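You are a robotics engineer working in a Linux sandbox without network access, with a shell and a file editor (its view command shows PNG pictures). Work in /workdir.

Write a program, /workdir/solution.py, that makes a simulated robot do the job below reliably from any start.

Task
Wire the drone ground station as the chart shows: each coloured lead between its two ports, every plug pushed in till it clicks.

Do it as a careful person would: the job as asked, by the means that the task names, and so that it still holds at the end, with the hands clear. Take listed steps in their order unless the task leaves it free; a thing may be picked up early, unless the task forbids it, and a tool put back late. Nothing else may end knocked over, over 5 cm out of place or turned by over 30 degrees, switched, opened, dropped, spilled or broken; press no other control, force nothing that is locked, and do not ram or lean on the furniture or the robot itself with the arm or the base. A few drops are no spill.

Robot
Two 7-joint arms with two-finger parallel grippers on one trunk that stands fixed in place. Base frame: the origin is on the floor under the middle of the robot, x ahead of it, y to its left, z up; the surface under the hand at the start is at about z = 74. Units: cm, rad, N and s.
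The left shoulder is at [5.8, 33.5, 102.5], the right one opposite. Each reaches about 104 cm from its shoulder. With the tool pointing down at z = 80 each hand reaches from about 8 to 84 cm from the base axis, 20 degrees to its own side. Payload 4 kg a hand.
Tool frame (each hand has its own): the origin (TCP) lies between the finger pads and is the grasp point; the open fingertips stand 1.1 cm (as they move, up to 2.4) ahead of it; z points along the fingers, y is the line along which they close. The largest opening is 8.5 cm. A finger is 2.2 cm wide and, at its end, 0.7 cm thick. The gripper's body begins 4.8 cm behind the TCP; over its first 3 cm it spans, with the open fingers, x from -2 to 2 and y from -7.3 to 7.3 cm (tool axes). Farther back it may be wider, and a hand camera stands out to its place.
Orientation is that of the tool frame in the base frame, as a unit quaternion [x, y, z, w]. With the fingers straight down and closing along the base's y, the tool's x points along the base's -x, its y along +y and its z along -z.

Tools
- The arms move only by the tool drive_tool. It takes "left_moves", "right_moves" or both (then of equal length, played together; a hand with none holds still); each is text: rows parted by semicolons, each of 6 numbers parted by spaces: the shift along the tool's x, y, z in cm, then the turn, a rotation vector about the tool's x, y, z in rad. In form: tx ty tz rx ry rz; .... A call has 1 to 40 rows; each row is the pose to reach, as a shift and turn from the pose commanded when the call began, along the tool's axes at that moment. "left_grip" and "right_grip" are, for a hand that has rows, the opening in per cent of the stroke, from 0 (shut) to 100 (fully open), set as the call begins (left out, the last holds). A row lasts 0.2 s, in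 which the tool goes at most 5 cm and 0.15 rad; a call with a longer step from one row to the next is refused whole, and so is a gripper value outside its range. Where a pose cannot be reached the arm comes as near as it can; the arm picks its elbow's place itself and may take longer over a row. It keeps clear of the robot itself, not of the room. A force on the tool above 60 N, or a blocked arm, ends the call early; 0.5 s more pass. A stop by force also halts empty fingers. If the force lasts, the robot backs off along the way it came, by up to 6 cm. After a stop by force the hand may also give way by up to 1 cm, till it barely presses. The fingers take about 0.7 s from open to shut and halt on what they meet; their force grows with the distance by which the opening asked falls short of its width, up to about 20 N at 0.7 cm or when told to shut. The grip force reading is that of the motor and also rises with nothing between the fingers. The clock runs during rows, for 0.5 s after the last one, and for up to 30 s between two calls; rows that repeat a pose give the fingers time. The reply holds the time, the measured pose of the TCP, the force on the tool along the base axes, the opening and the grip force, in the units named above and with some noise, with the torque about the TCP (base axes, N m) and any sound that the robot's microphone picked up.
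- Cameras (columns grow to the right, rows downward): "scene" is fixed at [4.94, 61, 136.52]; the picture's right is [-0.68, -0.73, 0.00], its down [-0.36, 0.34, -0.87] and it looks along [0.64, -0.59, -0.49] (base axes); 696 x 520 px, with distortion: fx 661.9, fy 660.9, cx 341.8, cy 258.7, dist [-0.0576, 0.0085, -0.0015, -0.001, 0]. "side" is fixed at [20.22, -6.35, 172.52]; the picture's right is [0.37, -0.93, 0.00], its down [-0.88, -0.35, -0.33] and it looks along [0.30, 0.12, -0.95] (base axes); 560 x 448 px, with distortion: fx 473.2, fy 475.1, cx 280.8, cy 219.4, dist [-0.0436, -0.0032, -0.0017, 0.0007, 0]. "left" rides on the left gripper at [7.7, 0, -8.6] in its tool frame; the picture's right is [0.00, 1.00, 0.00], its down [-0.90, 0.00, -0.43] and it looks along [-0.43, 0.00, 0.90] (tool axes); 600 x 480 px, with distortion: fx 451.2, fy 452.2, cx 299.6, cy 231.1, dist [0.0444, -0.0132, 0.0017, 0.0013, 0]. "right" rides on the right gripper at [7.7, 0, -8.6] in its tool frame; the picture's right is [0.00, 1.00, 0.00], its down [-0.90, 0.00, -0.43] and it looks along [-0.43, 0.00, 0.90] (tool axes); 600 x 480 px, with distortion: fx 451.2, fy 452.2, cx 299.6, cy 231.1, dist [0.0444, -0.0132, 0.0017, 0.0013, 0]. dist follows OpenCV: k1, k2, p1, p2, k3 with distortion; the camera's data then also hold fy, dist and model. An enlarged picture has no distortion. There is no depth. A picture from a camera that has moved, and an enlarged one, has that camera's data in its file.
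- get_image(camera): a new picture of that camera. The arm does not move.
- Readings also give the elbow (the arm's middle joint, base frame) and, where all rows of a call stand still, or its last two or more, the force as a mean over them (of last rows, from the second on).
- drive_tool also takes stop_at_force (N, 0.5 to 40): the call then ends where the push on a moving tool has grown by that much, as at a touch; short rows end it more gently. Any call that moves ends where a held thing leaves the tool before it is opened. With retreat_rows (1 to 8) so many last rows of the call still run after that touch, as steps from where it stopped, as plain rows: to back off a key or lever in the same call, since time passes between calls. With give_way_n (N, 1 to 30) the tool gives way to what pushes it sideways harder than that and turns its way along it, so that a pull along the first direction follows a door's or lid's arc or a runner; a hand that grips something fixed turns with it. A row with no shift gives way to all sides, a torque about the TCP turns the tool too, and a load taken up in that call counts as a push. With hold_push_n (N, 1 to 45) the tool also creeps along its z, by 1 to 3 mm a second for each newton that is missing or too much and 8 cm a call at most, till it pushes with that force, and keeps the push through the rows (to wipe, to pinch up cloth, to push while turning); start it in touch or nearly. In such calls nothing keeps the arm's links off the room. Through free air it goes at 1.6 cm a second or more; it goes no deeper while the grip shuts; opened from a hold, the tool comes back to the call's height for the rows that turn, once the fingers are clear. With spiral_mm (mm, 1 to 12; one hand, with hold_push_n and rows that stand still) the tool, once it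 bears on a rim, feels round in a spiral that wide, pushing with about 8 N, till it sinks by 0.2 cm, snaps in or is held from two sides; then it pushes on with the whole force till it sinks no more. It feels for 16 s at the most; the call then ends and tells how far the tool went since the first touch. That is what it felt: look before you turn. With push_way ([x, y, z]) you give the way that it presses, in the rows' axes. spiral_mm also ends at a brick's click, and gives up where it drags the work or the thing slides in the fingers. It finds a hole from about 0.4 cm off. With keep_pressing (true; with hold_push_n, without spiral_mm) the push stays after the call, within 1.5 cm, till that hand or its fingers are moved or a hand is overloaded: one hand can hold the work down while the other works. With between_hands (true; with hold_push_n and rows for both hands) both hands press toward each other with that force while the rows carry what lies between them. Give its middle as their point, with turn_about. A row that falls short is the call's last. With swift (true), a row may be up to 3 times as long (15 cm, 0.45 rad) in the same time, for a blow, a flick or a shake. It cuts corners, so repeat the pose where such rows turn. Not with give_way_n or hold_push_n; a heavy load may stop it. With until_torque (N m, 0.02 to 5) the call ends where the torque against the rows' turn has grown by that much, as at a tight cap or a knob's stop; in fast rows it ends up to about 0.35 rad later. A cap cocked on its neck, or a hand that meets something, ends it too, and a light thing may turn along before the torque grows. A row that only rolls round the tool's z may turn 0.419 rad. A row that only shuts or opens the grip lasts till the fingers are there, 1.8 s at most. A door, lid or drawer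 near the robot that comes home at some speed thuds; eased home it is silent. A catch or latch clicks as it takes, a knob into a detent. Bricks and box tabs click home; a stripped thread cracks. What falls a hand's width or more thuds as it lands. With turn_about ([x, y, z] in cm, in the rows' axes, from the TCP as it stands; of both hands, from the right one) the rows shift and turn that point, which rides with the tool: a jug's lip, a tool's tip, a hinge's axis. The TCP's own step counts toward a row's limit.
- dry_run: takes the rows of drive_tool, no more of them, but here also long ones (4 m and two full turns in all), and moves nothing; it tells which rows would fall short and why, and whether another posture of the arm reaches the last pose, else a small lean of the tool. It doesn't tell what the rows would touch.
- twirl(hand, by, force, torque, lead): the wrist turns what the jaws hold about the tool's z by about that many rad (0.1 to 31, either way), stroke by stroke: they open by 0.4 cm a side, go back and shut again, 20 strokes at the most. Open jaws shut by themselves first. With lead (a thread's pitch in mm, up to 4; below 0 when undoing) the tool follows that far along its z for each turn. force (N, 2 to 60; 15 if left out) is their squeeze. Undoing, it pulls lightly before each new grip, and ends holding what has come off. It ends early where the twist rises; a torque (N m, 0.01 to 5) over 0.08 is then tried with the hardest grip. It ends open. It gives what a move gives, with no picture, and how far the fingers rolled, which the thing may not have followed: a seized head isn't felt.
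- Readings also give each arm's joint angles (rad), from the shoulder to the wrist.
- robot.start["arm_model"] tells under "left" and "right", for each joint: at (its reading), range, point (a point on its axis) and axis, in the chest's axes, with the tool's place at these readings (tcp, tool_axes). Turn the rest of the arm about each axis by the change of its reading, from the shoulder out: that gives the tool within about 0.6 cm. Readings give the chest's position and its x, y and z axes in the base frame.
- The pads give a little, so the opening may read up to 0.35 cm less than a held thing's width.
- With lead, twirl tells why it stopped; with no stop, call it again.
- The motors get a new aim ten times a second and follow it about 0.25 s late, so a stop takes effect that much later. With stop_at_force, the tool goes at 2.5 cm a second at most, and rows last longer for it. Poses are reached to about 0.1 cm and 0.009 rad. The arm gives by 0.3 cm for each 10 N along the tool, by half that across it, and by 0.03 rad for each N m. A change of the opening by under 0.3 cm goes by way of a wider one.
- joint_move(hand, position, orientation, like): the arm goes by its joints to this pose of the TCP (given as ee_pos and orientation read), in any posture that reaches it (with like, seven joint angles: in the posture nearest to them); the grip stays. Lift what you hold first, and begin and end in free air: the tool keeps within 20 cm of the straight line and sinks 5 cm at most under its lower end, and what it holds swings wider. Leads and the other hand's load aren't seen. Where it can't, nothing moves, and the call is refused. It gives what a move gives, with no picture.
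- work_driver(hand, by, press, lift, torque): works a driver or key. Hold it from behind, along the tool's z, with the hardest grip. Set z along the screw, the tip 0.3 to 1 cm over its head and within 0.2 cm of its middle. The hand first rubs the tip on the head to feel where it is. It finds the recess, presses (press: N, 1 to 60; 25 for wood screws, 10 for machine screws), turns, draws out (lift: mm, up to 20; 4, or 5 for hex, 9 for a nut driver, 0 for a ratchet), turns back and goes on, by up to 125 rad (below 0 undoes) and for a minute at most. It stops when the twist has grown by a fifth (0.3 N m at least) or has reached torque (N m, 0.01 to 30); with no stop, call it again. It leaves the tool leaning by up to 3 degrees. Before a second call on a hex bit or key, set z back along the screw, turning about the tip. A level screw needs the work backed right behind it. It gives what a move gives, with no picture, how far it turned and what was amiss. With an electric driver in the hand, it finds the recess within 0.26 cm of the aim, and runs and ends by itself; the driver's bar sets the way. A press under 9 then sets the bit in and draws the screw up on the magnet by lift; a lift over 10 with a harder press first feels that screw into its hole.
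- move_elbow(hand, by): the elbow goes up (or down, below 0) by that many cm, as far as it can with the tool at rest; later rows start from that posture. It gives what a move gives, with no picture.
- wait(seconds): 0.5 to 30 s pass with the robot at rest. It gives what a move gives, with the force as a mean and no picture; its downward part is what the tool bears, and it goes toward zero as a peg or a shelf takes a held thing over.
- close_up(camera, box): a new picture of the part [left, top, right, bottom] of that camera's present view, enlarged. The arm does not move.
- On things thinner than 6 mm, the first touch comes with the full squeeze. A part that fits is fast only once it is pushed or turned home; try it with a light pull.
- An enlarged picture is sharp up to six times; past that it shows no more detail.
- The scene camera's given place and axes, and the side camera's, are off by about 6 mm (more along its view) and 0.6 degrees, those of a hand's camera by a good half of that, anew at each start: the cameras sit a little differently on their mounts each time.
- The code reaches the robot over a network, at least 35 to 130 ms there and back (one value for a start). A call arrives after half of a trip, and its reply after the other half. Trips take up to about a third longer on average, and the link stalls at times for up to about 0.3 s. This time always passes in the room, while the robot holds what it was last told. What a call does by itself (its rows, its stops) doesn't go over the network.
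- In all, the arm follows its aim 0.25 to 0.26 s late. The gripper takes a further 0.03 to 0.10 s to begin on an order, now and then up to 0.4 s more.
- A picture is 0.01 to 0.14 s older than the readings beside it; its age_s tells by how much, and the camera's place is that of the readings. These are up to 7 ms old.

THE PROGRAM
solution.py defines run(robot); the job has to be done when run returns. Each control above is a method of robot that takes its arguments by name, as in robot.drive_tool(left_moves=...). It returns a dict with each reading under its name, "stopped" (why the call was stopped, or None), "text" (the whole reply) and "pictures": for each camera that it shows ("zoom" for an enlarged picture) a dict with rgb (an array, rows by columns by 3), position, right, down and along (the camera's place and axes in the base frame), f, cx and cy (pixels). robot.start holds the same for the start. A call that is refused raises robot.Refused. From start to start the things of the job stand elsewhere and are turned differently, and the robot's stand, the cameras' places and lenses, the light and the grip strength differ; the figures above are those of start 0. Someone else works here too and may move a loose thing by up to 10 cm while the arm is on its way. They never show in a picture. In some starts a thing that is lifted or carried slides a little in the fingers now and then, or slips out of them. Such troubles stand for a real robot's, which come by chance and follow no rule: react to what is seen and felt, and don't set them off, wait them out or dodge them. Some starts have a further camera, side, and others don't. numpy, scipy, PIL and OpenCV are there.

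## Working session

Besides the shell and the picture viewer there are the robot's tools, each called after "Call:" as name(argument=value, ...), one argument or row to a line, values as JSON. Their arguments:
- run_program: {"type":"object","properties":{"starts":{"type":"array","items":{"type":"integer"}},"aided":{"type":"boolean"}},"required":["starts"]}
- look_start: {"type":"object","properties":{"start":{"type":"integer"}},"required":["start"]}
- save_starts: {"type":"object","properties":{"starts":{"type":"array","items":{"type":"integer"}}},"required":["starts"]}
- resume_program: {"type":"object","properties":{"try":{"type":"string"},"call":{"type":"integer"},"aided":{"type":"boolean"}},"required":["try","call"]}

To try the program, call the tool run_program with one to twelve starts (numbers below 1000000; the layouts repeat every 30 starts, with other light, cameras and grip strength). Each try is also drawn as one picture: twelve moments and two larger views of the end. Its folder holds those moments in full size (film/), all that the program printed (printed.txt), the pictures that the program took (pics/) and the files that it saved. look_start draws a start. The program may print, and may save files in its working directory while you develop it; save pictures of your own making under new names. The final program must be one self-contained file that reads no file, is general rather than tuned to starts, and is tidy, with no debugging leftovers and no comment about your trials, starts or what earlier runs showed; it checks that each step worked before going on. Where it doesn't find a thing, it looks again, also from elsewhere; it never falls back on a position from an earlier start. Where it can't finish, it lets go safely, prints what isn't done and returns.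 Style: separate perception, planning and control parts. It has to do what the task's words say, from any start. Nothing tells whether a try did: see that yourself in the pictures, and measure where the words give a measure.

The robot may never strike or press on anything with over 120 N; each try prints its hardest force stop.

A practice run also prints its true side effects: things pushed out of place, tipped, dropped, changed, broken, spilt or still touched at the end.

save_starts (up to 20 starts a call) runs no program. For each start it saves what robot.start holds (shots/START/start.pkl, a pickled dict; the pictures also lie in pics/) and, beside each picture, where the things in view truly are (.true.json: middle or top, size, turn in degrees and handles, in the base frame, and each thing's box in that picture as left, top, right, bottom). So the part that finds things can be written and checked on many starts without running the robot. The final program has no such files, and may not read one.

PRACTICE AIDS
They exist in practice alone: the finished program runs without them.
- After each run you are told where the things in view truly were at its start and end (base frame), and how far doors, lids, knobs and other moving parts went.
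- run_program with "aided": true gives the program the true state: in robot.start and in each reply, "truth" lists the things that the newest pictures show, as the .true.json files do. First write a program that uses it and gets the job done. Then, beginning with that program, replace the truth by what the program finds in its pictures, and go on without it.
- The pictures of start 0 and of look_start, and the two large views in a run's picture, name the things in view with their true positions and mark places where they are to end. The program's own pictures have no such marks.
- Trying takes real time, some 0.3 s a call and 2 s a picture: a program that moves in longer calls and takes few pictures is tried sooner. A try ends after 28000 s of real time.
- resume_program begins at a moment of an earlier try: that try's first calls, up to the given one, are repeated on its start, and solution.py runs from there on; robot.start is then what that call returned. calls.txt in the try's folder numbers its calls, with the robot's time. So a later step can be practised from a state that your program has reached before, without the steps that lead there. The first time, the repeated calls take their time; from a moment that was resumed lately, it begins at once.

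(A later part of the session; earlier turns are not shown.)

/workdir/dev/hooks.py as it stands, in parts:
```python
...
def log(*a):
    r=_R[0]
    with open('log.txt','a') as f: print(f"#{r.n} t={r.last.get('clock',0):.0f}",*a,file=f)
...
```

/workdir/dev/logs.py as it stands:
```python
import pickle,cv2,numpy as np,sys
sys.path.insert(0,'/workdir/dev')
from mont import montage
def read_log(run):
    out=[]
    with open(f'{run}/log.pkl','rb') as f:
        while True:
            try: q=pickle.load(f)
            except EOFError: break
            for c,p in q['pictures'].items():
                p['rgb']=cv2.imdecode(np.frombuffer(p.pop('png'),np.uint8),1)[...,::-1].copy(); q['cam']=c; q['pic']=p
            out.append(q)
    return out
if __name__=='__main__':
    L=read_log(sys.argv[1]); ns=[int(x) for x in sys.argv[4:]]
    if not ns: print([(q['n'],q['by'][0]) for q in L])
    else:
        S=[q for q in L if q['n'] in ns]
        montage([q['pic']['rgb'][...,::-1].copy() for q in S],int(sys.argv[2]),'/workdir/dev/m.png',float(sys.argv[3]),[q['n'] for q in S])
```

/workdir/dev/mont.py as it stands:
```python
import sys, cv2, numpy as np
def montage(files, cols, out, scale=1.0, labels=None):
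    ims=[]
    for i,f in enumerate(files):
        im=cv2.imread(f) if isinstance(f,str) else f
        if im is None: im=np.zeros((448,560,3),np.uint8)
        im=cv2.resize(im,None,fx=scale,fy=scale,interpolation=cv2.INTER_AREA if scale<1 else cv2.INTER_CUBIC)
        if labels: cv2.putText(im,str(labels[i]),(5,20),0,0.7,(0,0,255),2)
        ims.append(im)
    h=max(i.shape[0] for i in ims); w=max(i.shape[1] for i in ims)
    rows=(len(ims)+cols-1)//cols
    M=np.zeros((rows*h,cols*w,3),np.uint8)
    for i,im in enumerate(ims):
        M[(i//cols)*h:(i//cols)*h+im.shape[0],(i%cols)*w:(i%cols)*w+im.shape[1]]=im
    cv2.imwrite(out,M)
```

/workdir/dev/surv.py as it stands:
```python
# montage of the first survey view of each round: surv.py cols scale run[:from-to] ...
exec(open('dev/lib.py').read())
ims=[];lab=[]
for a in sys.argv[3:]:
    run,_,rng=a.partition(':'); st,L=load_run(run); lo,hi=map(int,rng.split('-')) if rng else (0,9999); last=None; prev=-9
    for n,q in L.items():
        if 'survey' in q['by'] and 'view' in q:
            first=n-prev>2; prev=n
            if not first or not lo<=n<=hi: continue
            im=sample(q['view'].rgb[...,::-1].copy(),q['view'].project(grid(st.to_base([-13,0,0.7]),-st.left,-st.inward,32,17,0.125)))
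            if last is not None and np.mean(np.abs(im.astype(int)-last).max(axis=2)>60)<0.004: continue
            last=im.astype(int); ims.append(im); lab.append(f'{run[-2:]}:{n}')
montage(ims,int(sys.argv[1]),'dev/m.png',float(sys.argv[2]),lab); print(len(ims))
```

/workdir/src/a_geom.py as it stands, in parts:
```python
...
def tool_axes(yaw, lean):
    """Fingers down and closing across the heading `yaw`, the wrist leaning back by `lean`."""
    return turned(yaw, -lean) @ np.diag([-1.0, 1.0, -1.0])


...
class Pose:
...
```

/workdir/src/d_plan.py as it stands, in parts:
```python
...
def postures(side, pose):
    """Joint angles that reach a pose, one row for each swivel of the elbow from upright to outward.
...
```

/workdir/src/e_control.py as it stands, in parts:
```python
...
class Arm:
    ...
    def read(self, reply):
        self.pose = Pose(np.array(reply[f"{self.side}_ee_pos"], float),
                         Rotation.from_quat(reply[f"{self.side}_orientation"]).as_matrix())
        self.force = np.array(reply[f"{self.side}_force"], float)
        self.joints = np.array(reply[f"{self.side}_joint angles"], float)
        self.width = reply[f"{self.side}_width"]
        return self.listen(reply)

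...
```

Call:
run_program(
  starts=[4,5,6,8,10,13,14,15,16,17,18,19],
  aided=true,
)

```text
start 4: the program ran to its end; ended at 617 s after 302 calls; force stops 0; side effects: none; picture: runs/013_start4/film.png
truly, at the start (base frame, cm): black lead middle [37.3, 14.3, 74.3]; black plug middle [50.3, 35.5, 74.7], turned -92.0 degrees; black plug middle [49.1, -7.5, 74.7], turned -92.0 degrees; yellow lead middle [44.2, 12.6, 74.3]; yellow plug middle [55.1, 29.2, 74.7], turned -90.0 degrees; yellow plug middle [55.3, -3.8, 74.7], turned -90.0 degrees; red lead middle [45.4, 12.4, 74.3]; red plug middle [55.2, 23.1, 74.7], turned -95.0 degrees; red plug middle [53.3, 0.2, 74.7], turned -95.0 degrees; white lead middle [47.0, 13.1, 74.3]; white plug middle [55.2, 17.5, 74.6], turned -106.0 degrees; white plug middle [51.5, 5.0, 74.6], turned -106.0 degrees; battery cell middle [49.8, -24.4, 78.0], turned -90.0 degrees; battery cell middle [55.0, -24.4, 78.0], turned -90.0 degrees; battery cell middle [60.2, -24.4, 78.0], turned -90.0 degrees; battery cell middle [49.8, -29.6, 78.0], turned -90.0 degrees
truly, at the end (base frame, cm): black lead middle [47.2, 3.9, 75.3]; black plug middle [62.5, 17.2, 77.7], turned -90.0 degrees; black plug middle [62.5, -11.5, 77.6], turned -90.0 degrees; yellow lead middle [50.7, 18.6, 75.3]; yellow plug middle [62.7, 30.6, 77.6], turned -90.0 degrees; yellow plug middle [62.7, 9.2, 77.6], turned 90.0 degrees; red lead middle [58.5, 33.3, 81.7]; red plug middle [62.4, 36.0, 77.6], turned 90.0 degrees; red plug middle [62.4, 22.6, 77.6], turned -91.0 degrees; white lead middle [55.4, -0.6, 77.2]; white plug middle [62.5, 3.8, 77.7], turned -90.0 degrees; white plug middle [62.5, -5.1, 77.6], turned -90.0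 degrees; contact board middle [40.9, -46.0, 76.3], turned -90.0 degrees; cell spacer middle [47.1, -46.0, 76.0], turned -90.0 degrees; pack parts board middle [44.0, -46.0, 74.7], turned -90.0 degrees; battery cell middle [49.8, -29.6, 78.0], turned -90.0 degrees
yellow plug clicked into receiver VIDEO OUT
red plug clicked into supply DC A
black plug clicked into monitor DC IN
white plug clicked into monitor SCREEN
white plug clicked into recorder SCREEN
yellow plug clicked into recorder VIDEO IN
black plug clicked into supply DC B
red plug clicked into receiver DC IN
All eight plugs are in.

start 5: the program ran to its end; ended at 692 s after 332 calls; force stops 0; side effects: none; picture: runs/013_start5/film.png
truly, at the start (base frame, cm): black lead middle [30.9, 0.9, 74.2]; black plug middle [43.6, 22.3, 74.7], turned -91.0 degrees; black plug middle [43.2, -20.7, 74.7], turned -91.0 degrees; yellow lead middle [39.9, 10.1, 74.3]; yellow plug middle [52.7, 25.2, 74.7], turned -97.0 degrees; yellow plug middle [48.9, -7.6, 74.7], turned -97.0 degrees; red lead middle [42.9, 7.7, 74.3]; red plug middle [51.7, 19.3, 74.7], turned -90.0 degrees; red plug middle [51.9, -3.7, 74.7], turned -89.0 degrees; white lead middle [43.3, 7.0, 74.3]; white plug middle [50.1, 13.3, 74.6], turned -91.0 degrees; white plug middle [49.8, 0.3, 74.6], turned -91.0 degrees; battery cell middle [50.0, -29.4, 78.0], turned -90.0 degrees; battery cell middle [55.2, -29.4, 78.0], turned -90.0 degrees; battery cell middle [44.8, -29.4, 78.0], turned -90.0 degrees; battery cell middle [50.0, -34.6, 78.0], turned -90.0 degrees
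truly, at the end (base frame, cm): black lead middle [42.2, -1.2, 75.2]; black plug middle [57.5, 12.2, 77.6], turned -90.0 degrees; black plug middle [57.5, -16.5, 77.6], turned -90.0 degrees; yellow lead middle [45.1, 16.2, 75.4]; yellow plug middle [57.7, 25.6, 77.6], turned -90.0 degrees; yellow plug middle [57.7, 4.2, 77.6], turned -90.0 degrees; red lead middle [47.4, 25.0, 75.7]; red plug middle [57.5, 31.0, 77.6], turned -90.0 degrees; red plug middle [57.4, 17.7, 77.6], turned -92.0 degrees; white lead middle [50.4, -5.6, 76.9]; white plug middle [57.5, -1.2, 77.6], turned -90.0 degrees; white plug middle [57.5, -10.1, 77.6], turned -90.0 degrees; contact board middle [35.9, -51.0, 76.3], turned -90.0 degrees; cell spacer middle [42.1, -51.0, 76.0], turned -90.0 degrees; pack parts board middle [39.0, -51.0, 74.7], turned -90.0 degrees; battery cell middle [44.8, -34.6, 78.0], turned -90.0 degrees
red plug clicked into supply DC A
white plug clicked into monitor SCREEN
white plug clicked into recorder SCREEN
yellow plug clicked into receiver VIDEO OUT
yellow plug clicked into recorder VIDEO IN
black plug clicked into monitor DC IN
black plug clicked into supply DC B
red plug clicked into receiver DC IN
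All eight plugs are in.

start 6: the program ran to its end; ended at 810 s after 370 calls; force stops 0; side effects: none; picture: runs/013_start6/film.png
truly, at the start (base frame, cm): black lead middle [43.0, 8.0, 74.3]; black plug middle [58.2, 28.2, 74.7], turned -94.0 degrees; black plug middle [53.1, -14.5, 74.7], turned -99.0 degrees; yellow lead middle [43.8, 7.2, 74.3]; yellow plug middle [55.6, 23.1, 74.7], turned -90.0 degrees; yellow plug middle [53.9, -9.8, 74.7], turned -93.0 degrees; red lead middle [44.5, 5.1, 74.3]; red plug middle [53.1, 17.4, 74.7], turned -87.0 degrees; red plug middle [53.5, -5.8, 74.7], turned -84.0 degrees; white lead middle [50.6, 5.0, 74.3]; white plug middle [55.4, 12.9, 74.6], turned -76.0 degrees; white plug middle [58.6, 0.3, 74.6], turned -76.0 degrees; battery cell middle [49.8, -29.4, 78.0], turned -90.0 degrees; battery cell middle [55.0, -29.4, 78.0], turned -90.0 degrees; battery cell middle [49.8, -34.6, 78.0], turned -90.0 degrees; battery cell middle [60.2, -29.4, 78.0], turned -90.0 degrees
truly, at the end (base frame, cm): black lead middle [48.1, 0.4, 75.2]; black plug middle [62.5, 12.3, 77.6], turned -93.0 degrees; black plug middle [62.5, -16.5, 77.6], turned -90.0 degrees; yellow lead middle [49.9, 15.7, 75.2]; yellow plug middle [62.7, 25.6, 77.6], turned -91.0 degrees; yellow plug middle [62.7, 4.2, 77.6], turned -90.0 degrees; red lead middle [52.5, 24.6, 76.0]; red plug middle [62.5, 31.0, 77.6], turned -90.0 degrees; red plug middle [62.5, 17.7, 77.6], turned -92.0 degrees; white lead middle [55.4, -5.7, 77.3]; white plug middle [62.5, -1.2, 77.7], turned -90.0 degrees; white plug middle [62.5, -10.1, 77.7], turned -89.0 degrees; contact board middle [40.9, -51.0, 76.3], turned -90.0 degrees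; cell spacer middle [47.1, -51.0, 76.0], turned -90.0 degrees; pack parts board middle [44.0, -51.0, 74.7], turned -90.0 degrees; battery cell middle [49.8, -34.6, 78.0], turned -90.0 degrees
yellow plug clicked into receiver VIDEO OUT
black plug clicked into monitor DC IN
white plug clicked into monitor SCREEN
white plug clicked into recorder SCREEN
black plug clicked into supply DC B
yellow plug clicked into recorder VIDEO IN
red plug clicked into supply DC A
red plug clicked into receiver DC IN
All eight plugs are in.

start 8: the program ran to its end; ended at 478 s after 230 calls; force stops 0; side effects: none; picture: runs/013_start8/film.png
truly, at the start (base frame, cm): black lead middle [31.1, 11.5, 74.3]; black plug middle [42.7, 33.7, 74.7], turned -84.0 degrees; black plug middle [45.3, -9.2, 74.7], turned -92.0 degrees; yellow lead middle [37.6, 12.2, 74.3]; yellow plug middle [48.5, 28.9, 74.7], turned -89.0 degrees; yellow plug middle [49.0, -4.1, 74.7], turned -89.0 degrees; red lead middle [31.8, 11.1, 74.4]; red plug middle [40.6, 22.5, 74.7], turned -90.0 degrees; red plug middle [41.0, -0.5, 74.7], turned -92.0 degrees; white lead middle [38.2, 12.3, 74.3]; white plug middle [45.0, 18.5, 74.6], turned -92.0 degrees; white plug middle [44.6, 5.5, 74.6], turned -92.0 degrees; battery cell middle [39.8, -24.4, 78.0], turned -90.0 degrees; battery cell middle [45.0, -24.4, 78.0], turned -90.0 degrees; battery cell middle [50.2, -24.4, 78.0], turned -90.0 degrees; battery cell middle [39.8, -29.6, 78.0], turned -90.0 degrees
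truly, at the end (base frame, cm): black lead middle [37.1, 3.9, 75.3]; black plug middle [52.5, 17.2, 77.7], turned -90.0 degrees; black plug middle [52.5, -11.5, 77.6], turned -90.0 degrees; yellow lead middle [40.0, 19.8, 75.4]; yellow plug middle [52.7, 30.6, 77.6], turned -90.0 degrees; yellow plug middle [52.7, 9.2, 77.6], turned -90.0 degrees; red lead middle [49.3, 33.5, 81.2]; red plug middle [52.3, 36.0, 77.5], turned 90.0 degrees; red plug middle [52.3, 22.6, 77.6], turned -89.0 degrees; white lead middle [45.4, -0.6, 77.3]; white plug middle [52.5, 3.8, 77.7], turned -91.0 degrees; white plug middle [52.5, -5.1, 77.7], turned -89.0 degrees; contact board middle [30.9, -46.0, 76.3], turned -90.0 degrees; cell spacer middle [37.1, -46.0, 76.0], turned -90.0 degrees; pack parts board middle [34.0, -46.0, 74.7], turned -90.0 degrees; battery cell middle [39.8, -29.6, 78.0], turned -90.0 degrees
yellow plug clicked into receiver VIDEO OUT
red plug clicked into supply DC A
white plug clicked into monitor SCREEN
white plug clicked into recorder SCREEN
red plug clicked into receiver DC IN
yellow plug clicked into recorder VIDEO IN
black plug clicked into monitor DC IN
black plug clicked into supply DC B
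All eight plugs are in.

start 10: the program ran to its end; ended at 1029 s after 352 calls; force stops 0; side effects: none; picture: runs/013_start10/film.png
truly, at the start (base frame, cm): black lead middle [45.1, -2.7, 74.3]; black plug middle [59.7, 17.3, 74.7], turned -96.0 degrees; black plug middle [55.1, -25.5, 74.7], turned -96.0 degrees; yellow lead middle [51.8, -2.9, 74.3]; yellow plug middle [62.6, 13.8, 74.7], turned -89.0 degrees; yellow plug middle [63.2, -19.1, 74.7], turned -91.0 degrees; red lead middle [49.1, -2.1, 74.5]; red plug middle [57.4, 9.8, 74.7], turned -87.0 degrees; red plug middle [58.6, -13.2, 74.7], turned -88.0 degrees; white lead middle [55.9, -1.6, 74.3]; white plug middle [63.5, 3.6, 74.6], turned -100.0 degrees; white plug middle [61.2, -9.2, 74.6], turned -100.0 degrees; battery cell middle [54.8, -39.4, 78.0], turned -90.0 degrees; battery cell middle [60.0, -39.4, 78.0], turned -90.0 degrees; battery cell middle [54.8, -44.6, 78.0], turned -90.0 degrees; battery cell middle [65.2, -39.4, 78.0], turned -90.0 degrees
truly, at the end (base frame, cm): black lead middle [53.3, -8.3, 75.3]; black plug middle [67.5, 2.2, 77.6], turned -90.0 degrees; black plug middle [67.5, -26.5, 77.6], turned -90.0 degrees; yellow lead middle [55.0, 3.7, 75.2]; yellow plug middle [67.7, 15.6, 77.6], turned -90.0 degrees; yellow plug middle [67.7, -5.8, 77.6], turned -90.0 degrees; red lead middle [57.6, 13.9, 76.1]; red plug middle [67.5, 21.0, 77.6], turned -90.0 degrees; red plug middle [67.5, 7.6, 77.7], turned -90.0 degrees; white lead middle [60.4, -15.7, 77.3]; white plug middle [67.5, -11.2, 77.7], turned -90.0 degrees; white plug middle [67.5, -20.1, 77.7], turned -89.0 degrees; contact board middle [45.9, -61.0, 76.3], turned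 -90.0 degrees; pack parts board middle [49.0, -61.0, 74.7], turned -90.0 degrees; cell spacer middle [52.1, -61.0, 76.0], turned -90.0 degrees; battery cell middle [54.8, -44.6, 78.0], turned -90.0 degrees
yellow plug clicked into receiver VIDEO OUT
red plug clicked into receiver DC IN
black plug clicked into monitor DC IN
black plug clicked into supply DC B
white plug clicked into monitor SCREEN
white plug clicked into recorder SCREEN
red plug clicked into supply DC A
yellow plug clicked into recorder VIDEO IN
All eight plugs are in.

start 13: the program ran to its end; ended at 694 s after 319 calls; force stops 0; side effects: none; picture: runs/013_start13/film.png
truly, at the start (base frame, cm): black lead middle [32.2, 4.5, 74.2]; black plug middle [49.1, 22.7, 74.7], turned -103.0 degrees; black plug middle [39.6, -19.2, 74.7], turned -103.0 degrees; yellow lead middle [37.0, -7.2, 74.4]; yellow plug middle [51.6, 6.2, 74.7], turned -104.0 degrees; yellow plug middle [43.8, -25.9, 74.7], turned -104.0 degrees; red lead middle [41.8, 1.1, 74.3]; red plug middle [47.4, 14.3, 74.7], turned -78.0 degrees; red plug middle [53.3, -7.9, 74.7], turned -75.0 degrees; white lead middle [46.2, 3.4, 74.3]; white plug middle [52.3, 10.3, 74.6], turned -86.0 degrees; white plug middle [53.2, -2.6, 74.6], turned -86.0 degrees; battery cell middle [50.0, -34.4, 78.0], turned -90.0 degrees; battery cell middle [44.8, -34.4, 78.0], turned -90.0 degrees; battery cell middle [55.2, -34.4, 78.0], turned -90.0 degrees; battery cell middle [50.0, -39.6, 78.0], turned -90.0 degrees
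truly, at the end (base frame, cm): black lead middle [50.0, 2.4, 76.6]; black plug middle [57.5, 7.3, 77.6], turned -93.0 degrees; black plug middle [57.5, -21.4, 77.6], turned -91.0 degrees; yellow lead middle [46.2, 6.2, 75.4]; yellow plug middle [57.7, 20.6, 77.6], turned -90.0 degrees; yellow plug middle [57.7, -0.8, 77.6], turned -90.0 degrees; red lead middle [50.7, 20.1, 76.6]; red plug middle [57.5, 26.0, 77.6], turned -89.0 degrees; red plug middle [57.5, 12.7, 77.6], turned -92.0 degrees; white lead middle [50.6, -10.0, 76.4]; white plug middle [57.5, -6.2, 77.7], turned -90.0 degrees; white plug middle [57.4, -15.1, 77.6], turned -89.0 degrees; contact board middle [35.9, -56.0, 76.3], turned -90.0 degrees; cell spacer middle [42.1, -56.0, 76.0], turned -90.0 degrees; pack parts board middle [39.0, -56.0, 74.7], turned -90.0 degrees; battery cell middle [44.8, -39.6, 78.0], turned -90.0 degrees
red plug clicked into supply DC A
white plug clicked into monitor SCREEN
white plug clicked into recorder SCREEN
red plug clicked into receiver DC IN
black plug clicked into monitor DC IN
black plug clicked into supply DC B
yellow plug clicked into recorder VIDEO IN
white plug clicked into recorder SCREEN
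yellow plug clicked into receiver VIDEO OUT
All eight plugs are in.

start 14: the program ran to its end; ended at 554 s after 276 calls; force stops 0; side effects: none; picture: runs/013_start14/film.png
truly, at the start (base frame, cm): black lead middle [37.4, 6.7, 74.3]; black plug middle [50.1, 28.0, 74.7], turned -91.0 degrees; black plug middle [49.5, -15.0, 74.7], turned -91.0 degrees; yellow lead middle [44.2, 4.3, 74.3]; yellow plug middle [51.7, 22.8, 74.7], turned -78.0 degrees; yellow plug middle [58.6, -9.5, 74.7], turned -78.0 degrees; red lead middle [45.9, 7.1, 74.3]; red plug middle [55.4, 18.1, 74.7], turned -93.0 degrees; red plug middle [54.2, -4.9, 74.7], turned -92.0 degrees; white lead middle [52.1, 6.6, 74.3]; white plug middle [57.3, 14.2, 74.6], turned -79.0 degrees; white plug middle [59.8, 1.5, 74.6], turned -79.0 degrees; battery cell middle [49.8, -29.4, 78.0], turned -90.0 degrees; battery cell middle [55.0, -29.4, 78.0], turned -90.0 degrees; battery cell middle [49.8, -34.6, 78.0], turned -90.0 degrees; battery cell middle [60.2, -29.4, 78.0], turned -90.0 degrees
truly, at the end (base frame, cm): black lead middle [47.0, -3.0, 75.1]; black plug middle [62.5, 12.2, 77.6], turned -90.0 degrees; black plug middle [62.5, -16.5, 77.6], turned -90.0 degrees; yellow lead middle [50.3, 14.1, 75.4]; yellow plug middle [62.7, 25.6, 77.6], turned -90.0 degrees; yellow plug middle [62.7, 4.2, 77.6], turned -90.0 degrees; red lead middle [59.4, 33.0, 78.0]; red plug middle [62.5, 31.0, 77.6], turned 90.0 degrees; red plug middle [59.2, 23.6, 75.8], turned 175.0 degrees; white lead middle [55.4, -5.6, 77.3]; white plug middle [62.5, -1.1, 77.7], turned -90.0 degrees; white plug middle [62.5, -10.1, 77.6], turned -89.0 degrees; contact board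 middle [40.9, -51.0, 76.3], turned -90.0 degrees; cell spacer middle [47.1, -51.0, 76.0], turned -90.0 degrees; pack parts board middle [44.0, -51.0, 74.7], turned -90.0 degrees; battery cell middle [49.8, -34.6, 78.0], turned -90.0 degrees
yellow plug clicked into receiver VIDEO OUT
red plug clicked into supply DC A
white plug clicked into monitor SCREEN
white plug clicked into recorder SCREEN
yellow plug clicked into recorder VIDEO IN
red plug clicked into receiver DC IN
black plug clicked into monitor DC IN
black plug clicked into supply DC B
Not done: no way was found to take the remaining plugs. Still without a plug: supply DC A.

start 15: the program ran to its end; ended at 817 s after 319 calls; force stops 0; side effects: none; picture: runs/013_start15/film.png
truly, at the start (base frame, cm): black lead middle [38.3, 1.7, 74.3]; black plug middle [51.3, 22.4, 74.7], turned -92.0 degrees; black plug middle [50.0, -20.5, 74.7], turned -95.0 degrees; yellow lead middle [40.7, 7.0, 74.3]; yellow plug middle [57.1, 18.2, 74.7], turned -112.0 degrees; yellow plug middle [44.6, -12.4, 74.7], turned -112.0 degrees; red lead middle [42.7, -1.1, 74.3]; red plug middle [48.6, 12.3, 74.7], turned -76.0 degrees; red plug middle [54.2, -10.0, 74.7], turned -76.0 degrees; white lead middle [47.3, 6.8, 74.3]; white plug middle [56.4, 8.2, 74.6], turned -126.0 degrees; white plug middle [48.7, -2.3, 74.6], turned -126.0 degrees; battery cell middle [49.8, -34.4, 78.0], turned -90.0 degrees; battery cell middle [55.0, -34.4, 78.0], turned -90.0 degrees; battery cell middle [49.8, -39.6, 78.0], turned -90.0 degrees; battery cell middle [60.2, -34.4, 78.0], turned -90.0 degrees
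truly, at the end (base frame, cm): black lead middle [49.5, -1.6, 75.3]; black plug middle [62.5, 7.2, 77.7], turned -90.0 degrees; black plug middle [62.5, -21.5, 77.7], turned -90.0 degrees; yellow lead middle [50.1, 9.9, 75.4]; yellow plug middle [62.7, 20.6, 77.6], turned -90.0 degrees; yellow plug middle [62.7, -0.8, 77.6], turned -90.0 degrees; red lead middle [52.9, 18.0, 75.9]; red plug middle [62.5, 26.0, 77.7], turned -90.0 degrees; red plug middle [62.5, 12.6, 77.6], turned -90.0 degrees; white lead middle [55.4, -10.7, 77.2]; white plug middle [62.5, -6.2, 77.7], turned -90.0 degrees; white plug middle [62.5, -15.1, 77.7], turned -89.0 degrees; contact board middle [40.9, -56.0, 76.3], turned -90.0 degrees; cell spacer middle [47.1, -56.0, 76.0], turned -90.0 degrees; pack parts board middle [44.0, -56.0, 74.7], turned -90.0 degrees; battery cell middle [49.8, -39.6, 78.0], turned -90.0 degrees
yellow plug clicked into receiver VIDEO OUT
red plug clicked into supply DC A
white plug clicked into monitor SCREEN
white plug clicked into recorder SCREEN
red plug clicked into receiver DC IN
yellow plug clicked into recorder VIDEO IN
black plug clicked into supply DC B
black plug clicked into monitor DC IN
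All eight plugs are in.

start 16: the program ran to its end; ended at 734 s after 335 calls; force stops 0; side effects: none; picture: runs/013_start16/film.png
truly, at the start (base frame, cm): black lead middle [33.8, 6.5, 74.3]; black plug middle [43.8, 28.6, 74.7], turned -84.0 degrees; black plug middle [48.7, -14.1, 74.7], turned -86.0 degrees; yellow lead middle [33.5, 9.9, 74.4]; yellow plug middle [46.4, 25.1, 74.7], turned -95.0 degrees; yellow plug middle [43.2, -7.7, 74.7], turned -98.0 degrees; red lead middle [36.2, 5.7, 74.3]; red plug middle [42.7, 18.7, 74.7], turned -80.0 degrees; red plug middle [47.1, -3.9, 74.7], turned -79.0 degrees; white lead middle [39.4, 7.2, 74.3]; white plug middle [45.8, 13.9, 74.6], turned -89.0 degrees; white plug middle [46.1, 0.9, 74.6], turned -88.0 degrees; wiring chart middle [76.9, 15.5, 87.3], turned -82.0 degrees; battery cell middle [45.0, -29.4, 78.0], turned -90.0 degrees; battery cell middle [50.2, -29.4, 78.0], turned -90.0 degrees; battery cell middle [39.8, -29.4, 78.0], turned -90.0 degrees
truly, at the end (base frame, cm): black lead middle [39.8, 2.8, 75.3]; black plug middle [52.5, 12.2, 77.7], turned -90.0 degrees; black plug middle [52.5, -16.5, 77.6], turned -91.0 degrees; yellow lead middle [40.4, 13.8, 75.4]; yellow plug middle [52.7, 25.6, 77.6], turned -90.0 degrees; yellow plug middle [52.7, 4.2, 77.6], turned -90.0 degrees; red lead middle [43.5, 21.3, 75.9]; red plug middle [52.5, 30.9, 77.6], turned -88.0 degrees; red plug middle [52.5, 17.5, 77.6], turned -86.0 degrees; white lead middle [45.4, -5.6, 77.2]; white plug middle [52.5, -1.2, 77.7], turned -91.0 degrees; white plug middle [52.5, -10.2, 77.6], turned -89.0 degrees; contact board middle [30.9, -51.0, 76.3], turned -90.0 degrees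; cell spacer middle [37.1, -51.0, 76.0], turned -90.0 degrees; pack parts board middle [34.0, -51.0, 74.7], turned -90.0 degrees; battery cell middle [39.8, -34.6, 78.0], turned -90.0 degrees
white plug clicked into monitor SCREEN
white plug clicked into recorder SCREEN
black plug clicked into monitor DC IN
yellow plug clicked into receiver VIDEO OUT
red plug clicked into receiver DC IN
red plug clicked into supply DC A
yellow plug clicked into recorder VIDEO IN
black plug clicked into supply DC B
All eight plugs are in.

start 17: the program ran to its end; ended at 735 s after 303 calls; force stops 0; side effects: none; picture: runs/013_start17/film.png
truly, at the start (base frame, cm): black lead middle [43.8, 1.0, 74.3]; black plug middle [53.9, 23.7, 74.7], turned -84.0 degrees; black plug middle [58.4, -19.1, 74.7], turned -84.0 degrees; yellow lead middle [48.3, -0.4, 74.3]; yellow plug middle [56.7, 17.6, 74.7], turned -81.0 degrees; yellow plug middle [61.7, -15.0, 74.7], turned -81.0 degrees; red lead middle [52.2, 0.9, 74.4]; red plug middle [59.7, 13.3, 74.7], turned -85.0 degrees; red plug middle [61.8, -9.5, 74.7], turned -82.0 degrees; white lead middle [52.2, 1.8, 74.4]; white plug middle [58.8, 7.6, 74.6], turned -95.0 degrees; white plug middle [58.9, -4.1, 74.6], turned -87.0 degrees; battery cell middle [54.8, -34.4, 78.0], turned -90.0 degrees; battery cell middle [60.0, -34.4, 78.0], turned -90.0 degrees; battery cell middle [54.8, -39.6, 78.0], turned -90.0 degrees; battery cell middle [60.0, -39.6, 78.0], turned -90.0 degrees
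truly, at the end (base frame, cm): black lead middle [52.5, -5.2, 75.3]; black plug middle [67.3, 7.2, 77.8], turned -89.0 degrees; black plug middle [67.5, -21.5, 77.6], turned -90.0 degrees; yellow lead middle [55.1, 9.5, 75.2]; yellow plug middle [67.7, 20.6, 77.6], turned -90.0 degrees; yellow plug middle [67.7, -0.8, 77.6], turned -90.0 degrees; red lead middle [64.9, 14.3, 76.4]; red plug middle [67.5, 26.0, 77.6], turned 90.0 degrees; red plug middle [67.5, 12.5, 77.6], turned -110.0 degrees; white lead middle [60.4, -10.7, 77.1]; white plug middle [67.5, -6.2, 77.7], turned -90.0 degrees; white plug middle [67.5, -15.2, 77.6], turned -89.0 degrees; contact board middle [45.9, -56.0, 76.3], turned -90.0 degrees; pack parts board middle [49.0, -56.0, 74.7], turned -90.0 degrees; cell spacer middle [52.1, -56.0, 76.0], turned -90.0 degrees; battery cell middle [54.8, -39.6, 78.0], turned -90.0 degrees
yellow plug clicked into receiver VIDEO OUT
white plug clicked into monitor SCREEN
black plug clicked into monitor DC IN
red plug clicked into receiver DC IN
white plug clicked into recorder SCREEN
red plug clicked into supply DC A
yellow plug clicked into recorder VIDEO IN
black plug clicked into supply DC B
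All eight plugs are in.

start 18: the program ran to its end; ended at 595 s after 279 calls; force stops 0; side effects: none; picture: runs/013_start18/film.png
truly, at the start (base frame, cm): 
truly, at the end (base frame, cm): black lead middle [37.2, -8.6, 75.2]; black plug middle [52.5, 7.2, 77.6], turned -90.0 degrees; black plug middle [52.5, -21.5, 77.6], turned -90.0 degrees; yellow lead middle [39.9, 9.2, 75.4]; yellow plug middle [52.7, 20.6, 77.6], turned -90.0 degrees; yellow plug middle [52.7, -0.8, 77.6], turned -90.0 degrees; red lead middle [48.4, 22.7, 77.8]; red plug middle [52.5, 26.0, 77.6], turned 90.0 degrees; red plug middle [52.3, 12.6, 77.5], turned -90.0 degrees; white lead middle [45.4, -10.6, 77.2]; white plug middle [52.5, -6.2, 77.7], turned -90.0 degrees; white plug middle [52.5, -15.1, 77.7], turned -89.0 degrees; contact board middle [30.9, -56.0, 76.3], turned -90.0 degrees; cell spacer middle [37.1, -56.0, 76.0], turned -90.0 degrees; pack parts board middle [34.0, -56.0, 74.7], turned -90.0 degrees; battery cell middle [39.8, -39.6, 78.0], turned -90.0 degrees
yellow plug clicked into receiver VIDEO OUT
red plug clicked into supply DC A
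white plug clicked into monitor SCREEN
white plug clicked into recorder SCREEN
yellow plug clicked into recorder VIDEO IN
black plug clicked into monitor DC IN
black plug clicked into supply DC B
red plug clicked into receiver DC IN
All eight plugs are in.

start 19: the program ran to its end; ended at 1211 s after 492 calls; force stops 0; side effects: none; picture: runs/013_start19/film.png
truly, at the start (base frame, cm): black lead middle [32.7, 2.9, 74.2]; black plug middle [41.2, 26.2, 74.7], turned -80.0 degrees; black plug middle [48.6, -16.1, 74.7], turned -80.0 degrees; yellow lead middle [43.2, 6.7, 74.3]; yellow plug middle [52.5, 24.2, 74.7], turned -84.0 degrees; yellow plug middle [55.9, -8.7, 74.7], turned -84.0 degrees; red lead middle [38.5, 9.5, 74.4]; red plug middle [48.0, 20.7, 74.7], turned -92.0 degrees; red plug middle [46.8, -2.3, 74.7], turned -92.0 degrees; white lead middle [44.7, 9.2, 74.3]; white plug middle [52.2, 14.6, 74.6], turned -99.0 degrees; white plug middle [50.2, 1.8, 74.6], turned -99.0 degrees; battery cell middle [44.8, -29.4, 78.0], turned -90.0 degrees; battery cell middle [50.0, -29.4, 78.0], turned -90.0 degrees; battery cell middle [55.2, -29.4, 78.0], turned -90.0 degrees; battery cell middle [44.8, -34.6, 78.0], turned -90.0 degrees
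truly, at the end (base frame, cm): black lead middle [42.5, -1.5, 75.2]; black plug middle [57.5, 12.2, 77.7], turned -90.0 degrees; black plug middle [57.5, -16.5, 77.6], turned -90.0 degrees; yellow lead middle [51.7, 15.8, 76.4]; yellow plug middle [57.7, 25.6, 77.6], turned -90.0 degrees; yellow plug middle [57.7, 4.2, 77.6], turned -90.0 degrees; red lead middle [49.4, 20.2, 76.3]; red plug middle [57.5, 31.0, 77.6], turned -90.0 degrees; red plug middle [57.3, 17.7, 77.8], turned -91.0 degrees; white lead middle [50.4, -5.7, 77.3]; white plug middle [57.5, -1.2, 77.7], turned -90.0 degrees; white plug middle [57.5, -10.1, 77.7], turned -89.0 degrees; contact board middle [35.9, -51.0, 76.3], turned -90.0 degrees; cell spacer middle [42.1, -51.0, 76.0], turned -90.0 degrees; pack parts board middle [39.0, -51.0, 74.7], turned -90.0 degrees; battery cell middle [44.8, -34.6, 78.0], turned -90.0 degrees
black plug clicked into monitor DC IN
white plug clicked into monitor SCREEN
white plug clicked into recorder SCREEN
yellow plug clicked into recorder VIDEO IN
black plug clicked into supply DC B
red plug clicked into receiver DC IN
yellow plug clicked into receiver VIDEO OUT
red plug clicked into supply DC A
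All eight plugs are in.
```

```bash
cd /workdir && cat > dev/seq.py <<'E'
# one line per run: the picks
import sys,re,glob
NM=['rL','yL','rR','bL','yR','wL','wR','bR']
for run in sorted(glob.glob(f'runs/{sys.argv[1]}*'),key=lambda r:int(r.split('start')[1])):
    out=[]; hov=0
    for l in open(run+'/log.txt'):
        w=l.split()
        if w[2]=='hover': hov+=1
        if w[2]=='take':
            n=NM[int(re.search(r'->(\d)',l)[1])]; c=float(re.search(r'cost (\S+)',l)[1])
            out.append((f'({n})' if 'ASIDE' in l else f'<{n}>' if 'DRAW' in l else n)+(f'{c:.0f}' if c>2.5 else '')); pur='ASIDE' in l or 'DRAW' in l
        elif w[2]=='lay' and not pur: out[-1]+='!lay'
        elif w[2]=='pick': out[-1]+='!pick'
        elif w[2]=='lost': out[-1]+='!lost'
        elif w[2]=='push' and w[3]=='again': out.append('again'+w[4])
        elif w[2]=='push' and w[4]=='False': out[-1]+='!push'
        elif w[2]=='check': out.append('|')
    print(run.split('start')[1],f'h{hov}',' '.join(out))
E
python3 dev/seq.py 013; grep -c "out of reach" runs/013_start*/trace.txt | cut -d: -f2 | xargs; grep -c "fall short" runs/013_start*/trace.txt | cut -d: -f2| xargs; grep -c " joint [lr]" runs/013_start*/trace.txt | cut -d: -f2| xargs;  python3 dev/surv.py 5 0.58 013_start4 013_start14 013_start19
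```

```text
4 h12 yL (bL) rR bR (yR) wR wL yR!lay yR!lay yR bL rL |
5 h15 (yL) (bL) rR (yR) wR wL yL yR bR bL!lost bL3 <rL>4 <rL>5 <rL>4 rL |
6 h14 yL bR (yR)3 (rR) wR wL (bL) bL3 yR4 <rL>5 rR <rL>4 <rL>6 rL |
8 h10 yL (bL) rR (yR) wR wL rL yR bR bL |
10 h14 (bL) yL (yR) rL bR bL3 (yR)4 <rR>4 wR wL rR6 yR3 |
13 h13 (bL) rR wR wL rL bR bL yR5 <yL>6 <yL>4 | <yL>4 wL yL4 |
14 h11 yL (bL) rR (yR) wR wL yR rL | bR <bL>5 bL |
15 h12 yL (bL) rR wR wL rL yR bL (bR)3 <bR>4 bR |
16 h17 (yR) (rR) wR (yR) wL bR yL (rL)3 <bL>4 (bL) rL rR <yR>4 yR bL |
17 h14 yL (rR) (yR) wR bR (bL)3 rL rR!lay (yR) wL rR yR bL!push |
18 h13 yL (bL) rR (yR) wR wL yR bR bL rL3!pick <rL>4 <rL>4 rL |
19 h24 (yL) bR (rL)3 <rR>4 (yR) wR wL yR (rR)3 (rR)3 (rR)3 (rR)3 bL3!push (rL)4 rL yL rR4!push |
22 10 3 16 6 11 3 15 13 9 8 7
29 20 0 44 11 0 4 61 0 15 59 0
32 16 7 22 15 15 9 34 14 14 21 9
48
```

View /workdir/dev/m.png

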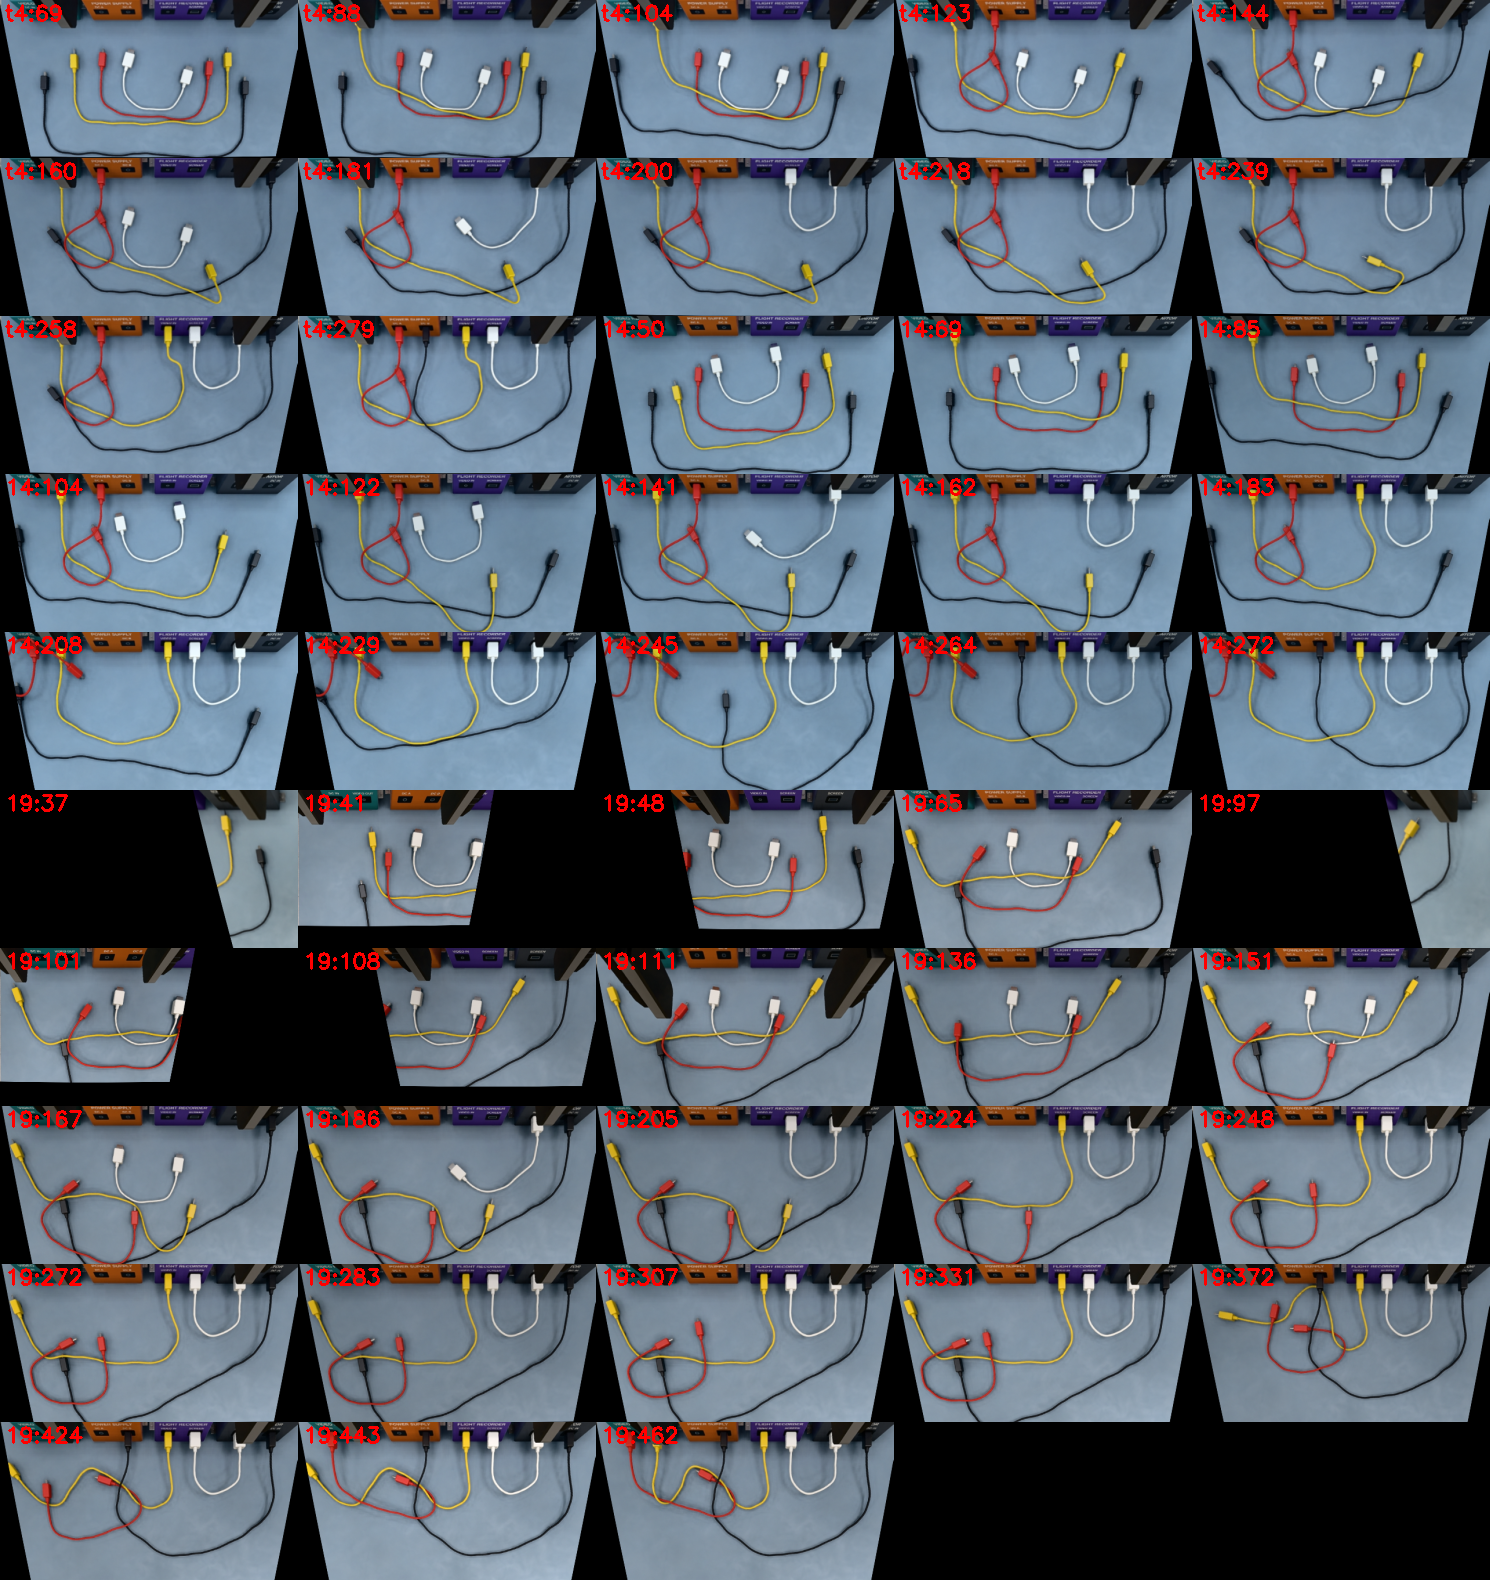

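```bash
cd /workdir && cat > dev/tr.sh <<'E'
sed -n "$2p" runs/$1/trace.txt | grep -v get_image | sed "s/\[[0-9]*\] //; s/F \[[^]]*\] w [0-9.]* //; s/hand out of reach, approached as far as the arm can//; s/(1 is at the shoulder)//; s/{'hand'.*'like': \(\[[^]]*\]\).*} /like\1 /; s/{'[a-z]*_grip': [0-9.]*} //" | cut -c1-${3:-210}
E
sh dev/tr.sh 013_start4 1,45
```

```text
1 2.1 drive l {} [31.58, 57.94, 108.12] j [-0.2, 0.1, 0.7, 1.6, -0.1, 1.4, -2.3] []
2 8.8 joint l like[-1.81, 0.59, -1.75, 1.63, 0.58, 1.62, -3.09] [31.58, 57.96, 108.11] j [-1.8, 0.5, -1.6, 1.6, 0.5, 1.6, -3.0] []
3 13.5 drive r {} [32.19, -58.08, 107.81] j [-1.7, 0.8, -1.8, 1.6, 0.7, 1.7, 3.1] []
4 31.6 joint r like[-1.78, 0.59, -1.73, 1.62, 0.58, 1.61, -3.09] [32.22, -58.04, 107.79] j [-1.7, 0.5, -1.6, 1.6, 0.5, 1.6, -3.0] []
5 36.2 drive l [38.52, 3.99, 111.74] j [-1.7, -0.8, -1.3, 1.3, -0.9, 2.0, -3.1] []
7 39.1 drive l [55.12, 23.3, 88.89] j [-2.0, -1.2, -1.4, 1.9, -1.3, 1.2, -2.8] []
9 41.2 drive l [58.61, 25.94, 93.99] j [-2.4, -1.0, -1.6, 1.3, -1.0, 1.6, -2.5] []
11 43.1 drive l [54.82, 14.01, 87.38] j [-1.8, -1.1, -1.5, 2.0, -1.5, 1.0, -2.4] []
13 45.2 drive l [57.7, 17.12, 92.58] j [-2.2, -1.0, -1.7, 1.5, -1.1, 1.5, -2.1] []
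15 48.7 drive l {} [31.6, 58.11, 108.37] j [-2.9, -0.5, -1.5, 1.6, -0.5, 1.6, -1.7] []
16 53.2 joint l like[-1.81, 0.59, -1.75, 1.62, 0.58, 1.63, -3.08] [31.61, 58.08, 108.37] j [-1.8, 0.5, -1.6, 1.6, 0.5, 1.6, -3.0] []
17 56.2 drive r [39.11, -41.05, 102.34] j [-0.8, 0.0, -0.6, 1.9, 0.0, 1.1, -3.1] ['right : row 5 (row 5: joint 7 at its end ; short by 4.6 cm and 0.035 rad)']
18 58.2 drive r {} [31.46, -58.12, 107.96] j [-1.1, 0.1, -0.3, 1.6, 0.0, 1.4, -2.4] []
19 62.2 joint r like[-1.82, 0.59, -1.76, 1.64, 0.58, 1.61, -3.09] [31.45, -58.14, 107.91] j [-1.8, 0.5, -1.6, 1.6, 0.5, 1.6, -3.0] []
20 64.8 drive r {} [38.53, -40.47, 103.92] j [-1.3, 0.0, -1.1, 1.9, 0.0, 1.1, -3.1] ['right : row 6 (row 6: joint 7 at its end ; short by 3.8 cm and 0.035 rad)']
22 67.3 drive r [38.98, -39.7, 103.69] j [-0.9, 0.0, -0.6, 1.9, 0.0, 1.1, -3.1] ['right : row 1 (row 1: joint 7 at its end ; short by 3.5 cm and 0.017 rad)']
23 69.3 drive r {} [31.88, -58.11, 107.85] j [-1.1, 0.1, -0.4, 1.6, 0.1, 1.4, -2.4] []
24 73.3 joint r like[-1.79, 0.59, -1.73, 1.62, 0.58, 1.62, -3.08] [31.9, -58.11, 107.82] j [-1.8, 0.5, -1.6, 1.6, 0.5, 1.6, -3.0] []
25 79.4 drive r {} [58.52, -2.21, 94.45] j [1.0, 1.2, 1.8, 1.0, -1.4, 1.9, -3.1] []
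27 80.8 drive r [56.14, 4.19, 90.71] j [1.3, 1.4, 1.9, 1.3, -1.5, 1.7, -3.1] ['right : row 3 (row 3: joint 7 at its end ; short by 3.0 cm and 0.105 rad)']
28 81.6 drive r {} [56.05, 4.26, 91.73] j [1.3, 1.4, 1.9, 1.3, -1.5, 1.7, -3.1] ['right : row 1 (row 1: joint 7 at its end ; short by 3.4 cm and 0.0 rad)']
29 96.4 joint r like[0.23, 0.96, -1.13, 1.26, 1.11, 1.35, 1.81] [56.05, 4.28, 91.73] j [0.3, 1.0, -1.1, 1.2, 1.1, 1.3, 1.8] []
30 100.8 drive r {} [32.26, -58.47, 107.36] j [-1.6, 0.9, -2.0, 1.6, 0.9, 1.9, 2.9] []
31 118.5 joint r like[-1.78, 0.6, -1.71, 1.63, 0.59, 1.6, -3.07] [32.27, -58.47, 107.36] j [-1.7, 0.6, -1.6, 1.6, 0.5, 1.5, -3.0] []
32 121.5 drive r {} [40.11, -33.84, 102.2] j [-0.9, 0.0, -0.9, 2.0, -0.0, 1.0, -3.1] ['right : row 7 (row 7: joint 7 at its end ; short by 2.6 cm and 0.017 rad)']
34 123.8 drive r [40.42, -32.94, 101.98] j [-0.9, 0.0, -0.9, 2.0, -0.0, 1.0, -3.1] ['right : row 1 (row 1: joint 7 at its end ; short by 3.7 cm and 0.035 rad)']
35 126.1 drive r {} [32.21, -58.34, 108.12] j [-1.2, 0.2, -0.5, 1.6, 0.1, 1.4, -2.4] []
36 129.6 joint r like[-1.78, 0.59, -1.73, 1.61, 0.59, 1.62, -3.08] [32.18, -58.33, 108.14] j [-1.8, 0.5, -1.6, 1.6, 0.6, 1.6, -3.0] []
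37 134.9 drive r {} [57.54, 6.69, 92.82] j [0.9, 0.8, 0.6, 1.1, -0.4, 1.2, -3.1] []
39 137.2 drive r [54.94, 4.28, 92.28] j [1.3, 1.4, 2.1, 1.4, -1.5, 1.8, -3.1] ['right : row 5 (row 5: joint 7 at its end ; short by 0.7 cm and 0.105 rad)']
41 139.0 drive r [56.77, -2.1, 97.82] j [1.0, 1.3, 2.0, 1.0, -1.5, 2.0, -3.1] []
43 140.3 drive r [53.39, 4.65, 93.57] j [1.3, 1.4, 2.1, 1.4, -1.6, 1.8, -3.1] ['right : row 3 (row 3: joint 7 at its end ; short by 2.8 cm and 0.087 rad)']
44 141.4 drive r {} [53.42, 4.53, 97.02] j [1.3, 1.4, 2.2, 1.3, -1.6, 1.9, -3.1] ['right : row 2 (row 2: joint 7 at its end ; short by 3.5 cm and 0.017 rad)']
45 156.1 joint r like[0.24, 0.88, -1.19, 1.27, 1.09, 1.43, 1.78] [53.46, 4.55, 97.05] j [0.3, 0.9, -1.1, 1.3, 1.1, 1.4, 1.8] []
```

```bash
cd /workdir && python3 - <<'E'
import re,numpy as np,json
for r in (0,6,7,10,11):
    for s in 'lr':
        J=np.array([json.loads(re.search(r' j (\[[^]]*\])',l)[1]) for l in open(f'runs/012_start{r}/trace.txt') if f' drive {s} ' in l])
        print(r,s,J.min(0),J.max(0))
exec(open('dev/lib.py').read())
for P,h in (((40,54,106),0.9),((42,52,104),0.8),((38,56,104),1.1)): print(postures('left',Pose(np.array(P,float),tool_axes(h,0)))[[0,4,7]].round(1).tolist())
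E
python3 dev/surv.py 5 0.58 013_start16 013_start17 013_start6
```

```text
0 l [-1.7  0.4 -1.9  0.7  0.3  0.6  1. ] [ 0.5  1.2 -0.4  1.9  1.2  1.9  3.1]
0 r [-1.7  0.6 -1.9  0.7  0.6  0.6  0.7] [ 0.5  1.2 -0.7  2.3  1.8  2.   3.1]
6 l [-1.7  0.4 -2.1  0.7  0.2  0.2  0.3] [ 0.4  1.6 -0.2  2.4  2.2  2.1  3.1]
6 r [-1.7  0.7 -2.   0.6  0.7  0.8  1. ] [ 0.7  1.3 -0.8  2.2  1.7  2.   3.1]
7 l [-1.7  0.4 -2.   0.8  0.3  0.7  0.6] [ 1.   1.2 -0.1  1.8  1.   1.9  3.1]
7 r [-1.7  0.4 -2.1  0.   0.5  0.9  0.5] [ 0.8  1.3 -0.6  2.5  1.8  2.   3.1]
10 l [-1.7  0.3 -1.9  0.   0.2  0.7  0.5] [ 0.9  1.4 -0.2  1.8  1.3  1.9  3.1]
10 r [-1.7  0.7 -2.1  0.7  0.6  0.7  1.2] [ 0.4  1.2 -0.7  2.2  1.9  2.1  3.1]
11 l [-1.7  0.4 -1.9  0.7  0.2  0.7  0.6] [ 0.7  1.2 -0.3  2.   1.3  1.9  3.1]
11 r [-1.7  0.5 -1.9  0.5  0.5  0.7  1. ] [ 0.6  1.3 -0.8  2.5  1.9  1.9  3.1]
[[-1.2, 0.3, -0.9, 1.6, 0.2, 1.4, 2.5], [-1.4, 0.6, -1.6, 1.6, 0.6, 1.6, 2.1], [-1.4, 0.9, -1.9, 1.6, 0.9, 1.8, 1.8]]
[[-1.1, 0.3, -0.8, 1.6, 0.2, 1.3, 2.6], [-1.4, 0.7, -1.6, 1.6, 0.7, 1.5, 2.1], [-1.3, 0.9, -1.9, 1.6, 0.9, 1.8, 1.9]]
[[-1.3, 0.3, -0.9, 1.6, 0.2, 1.3, 2.4], [-1.5, 0.6, -1.6, 1.6, 0.6, 1.5, 1.9], [-1.5, 0.9, -1.9, 1.6, 0.9, 1.8, 1.7]]
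46
```

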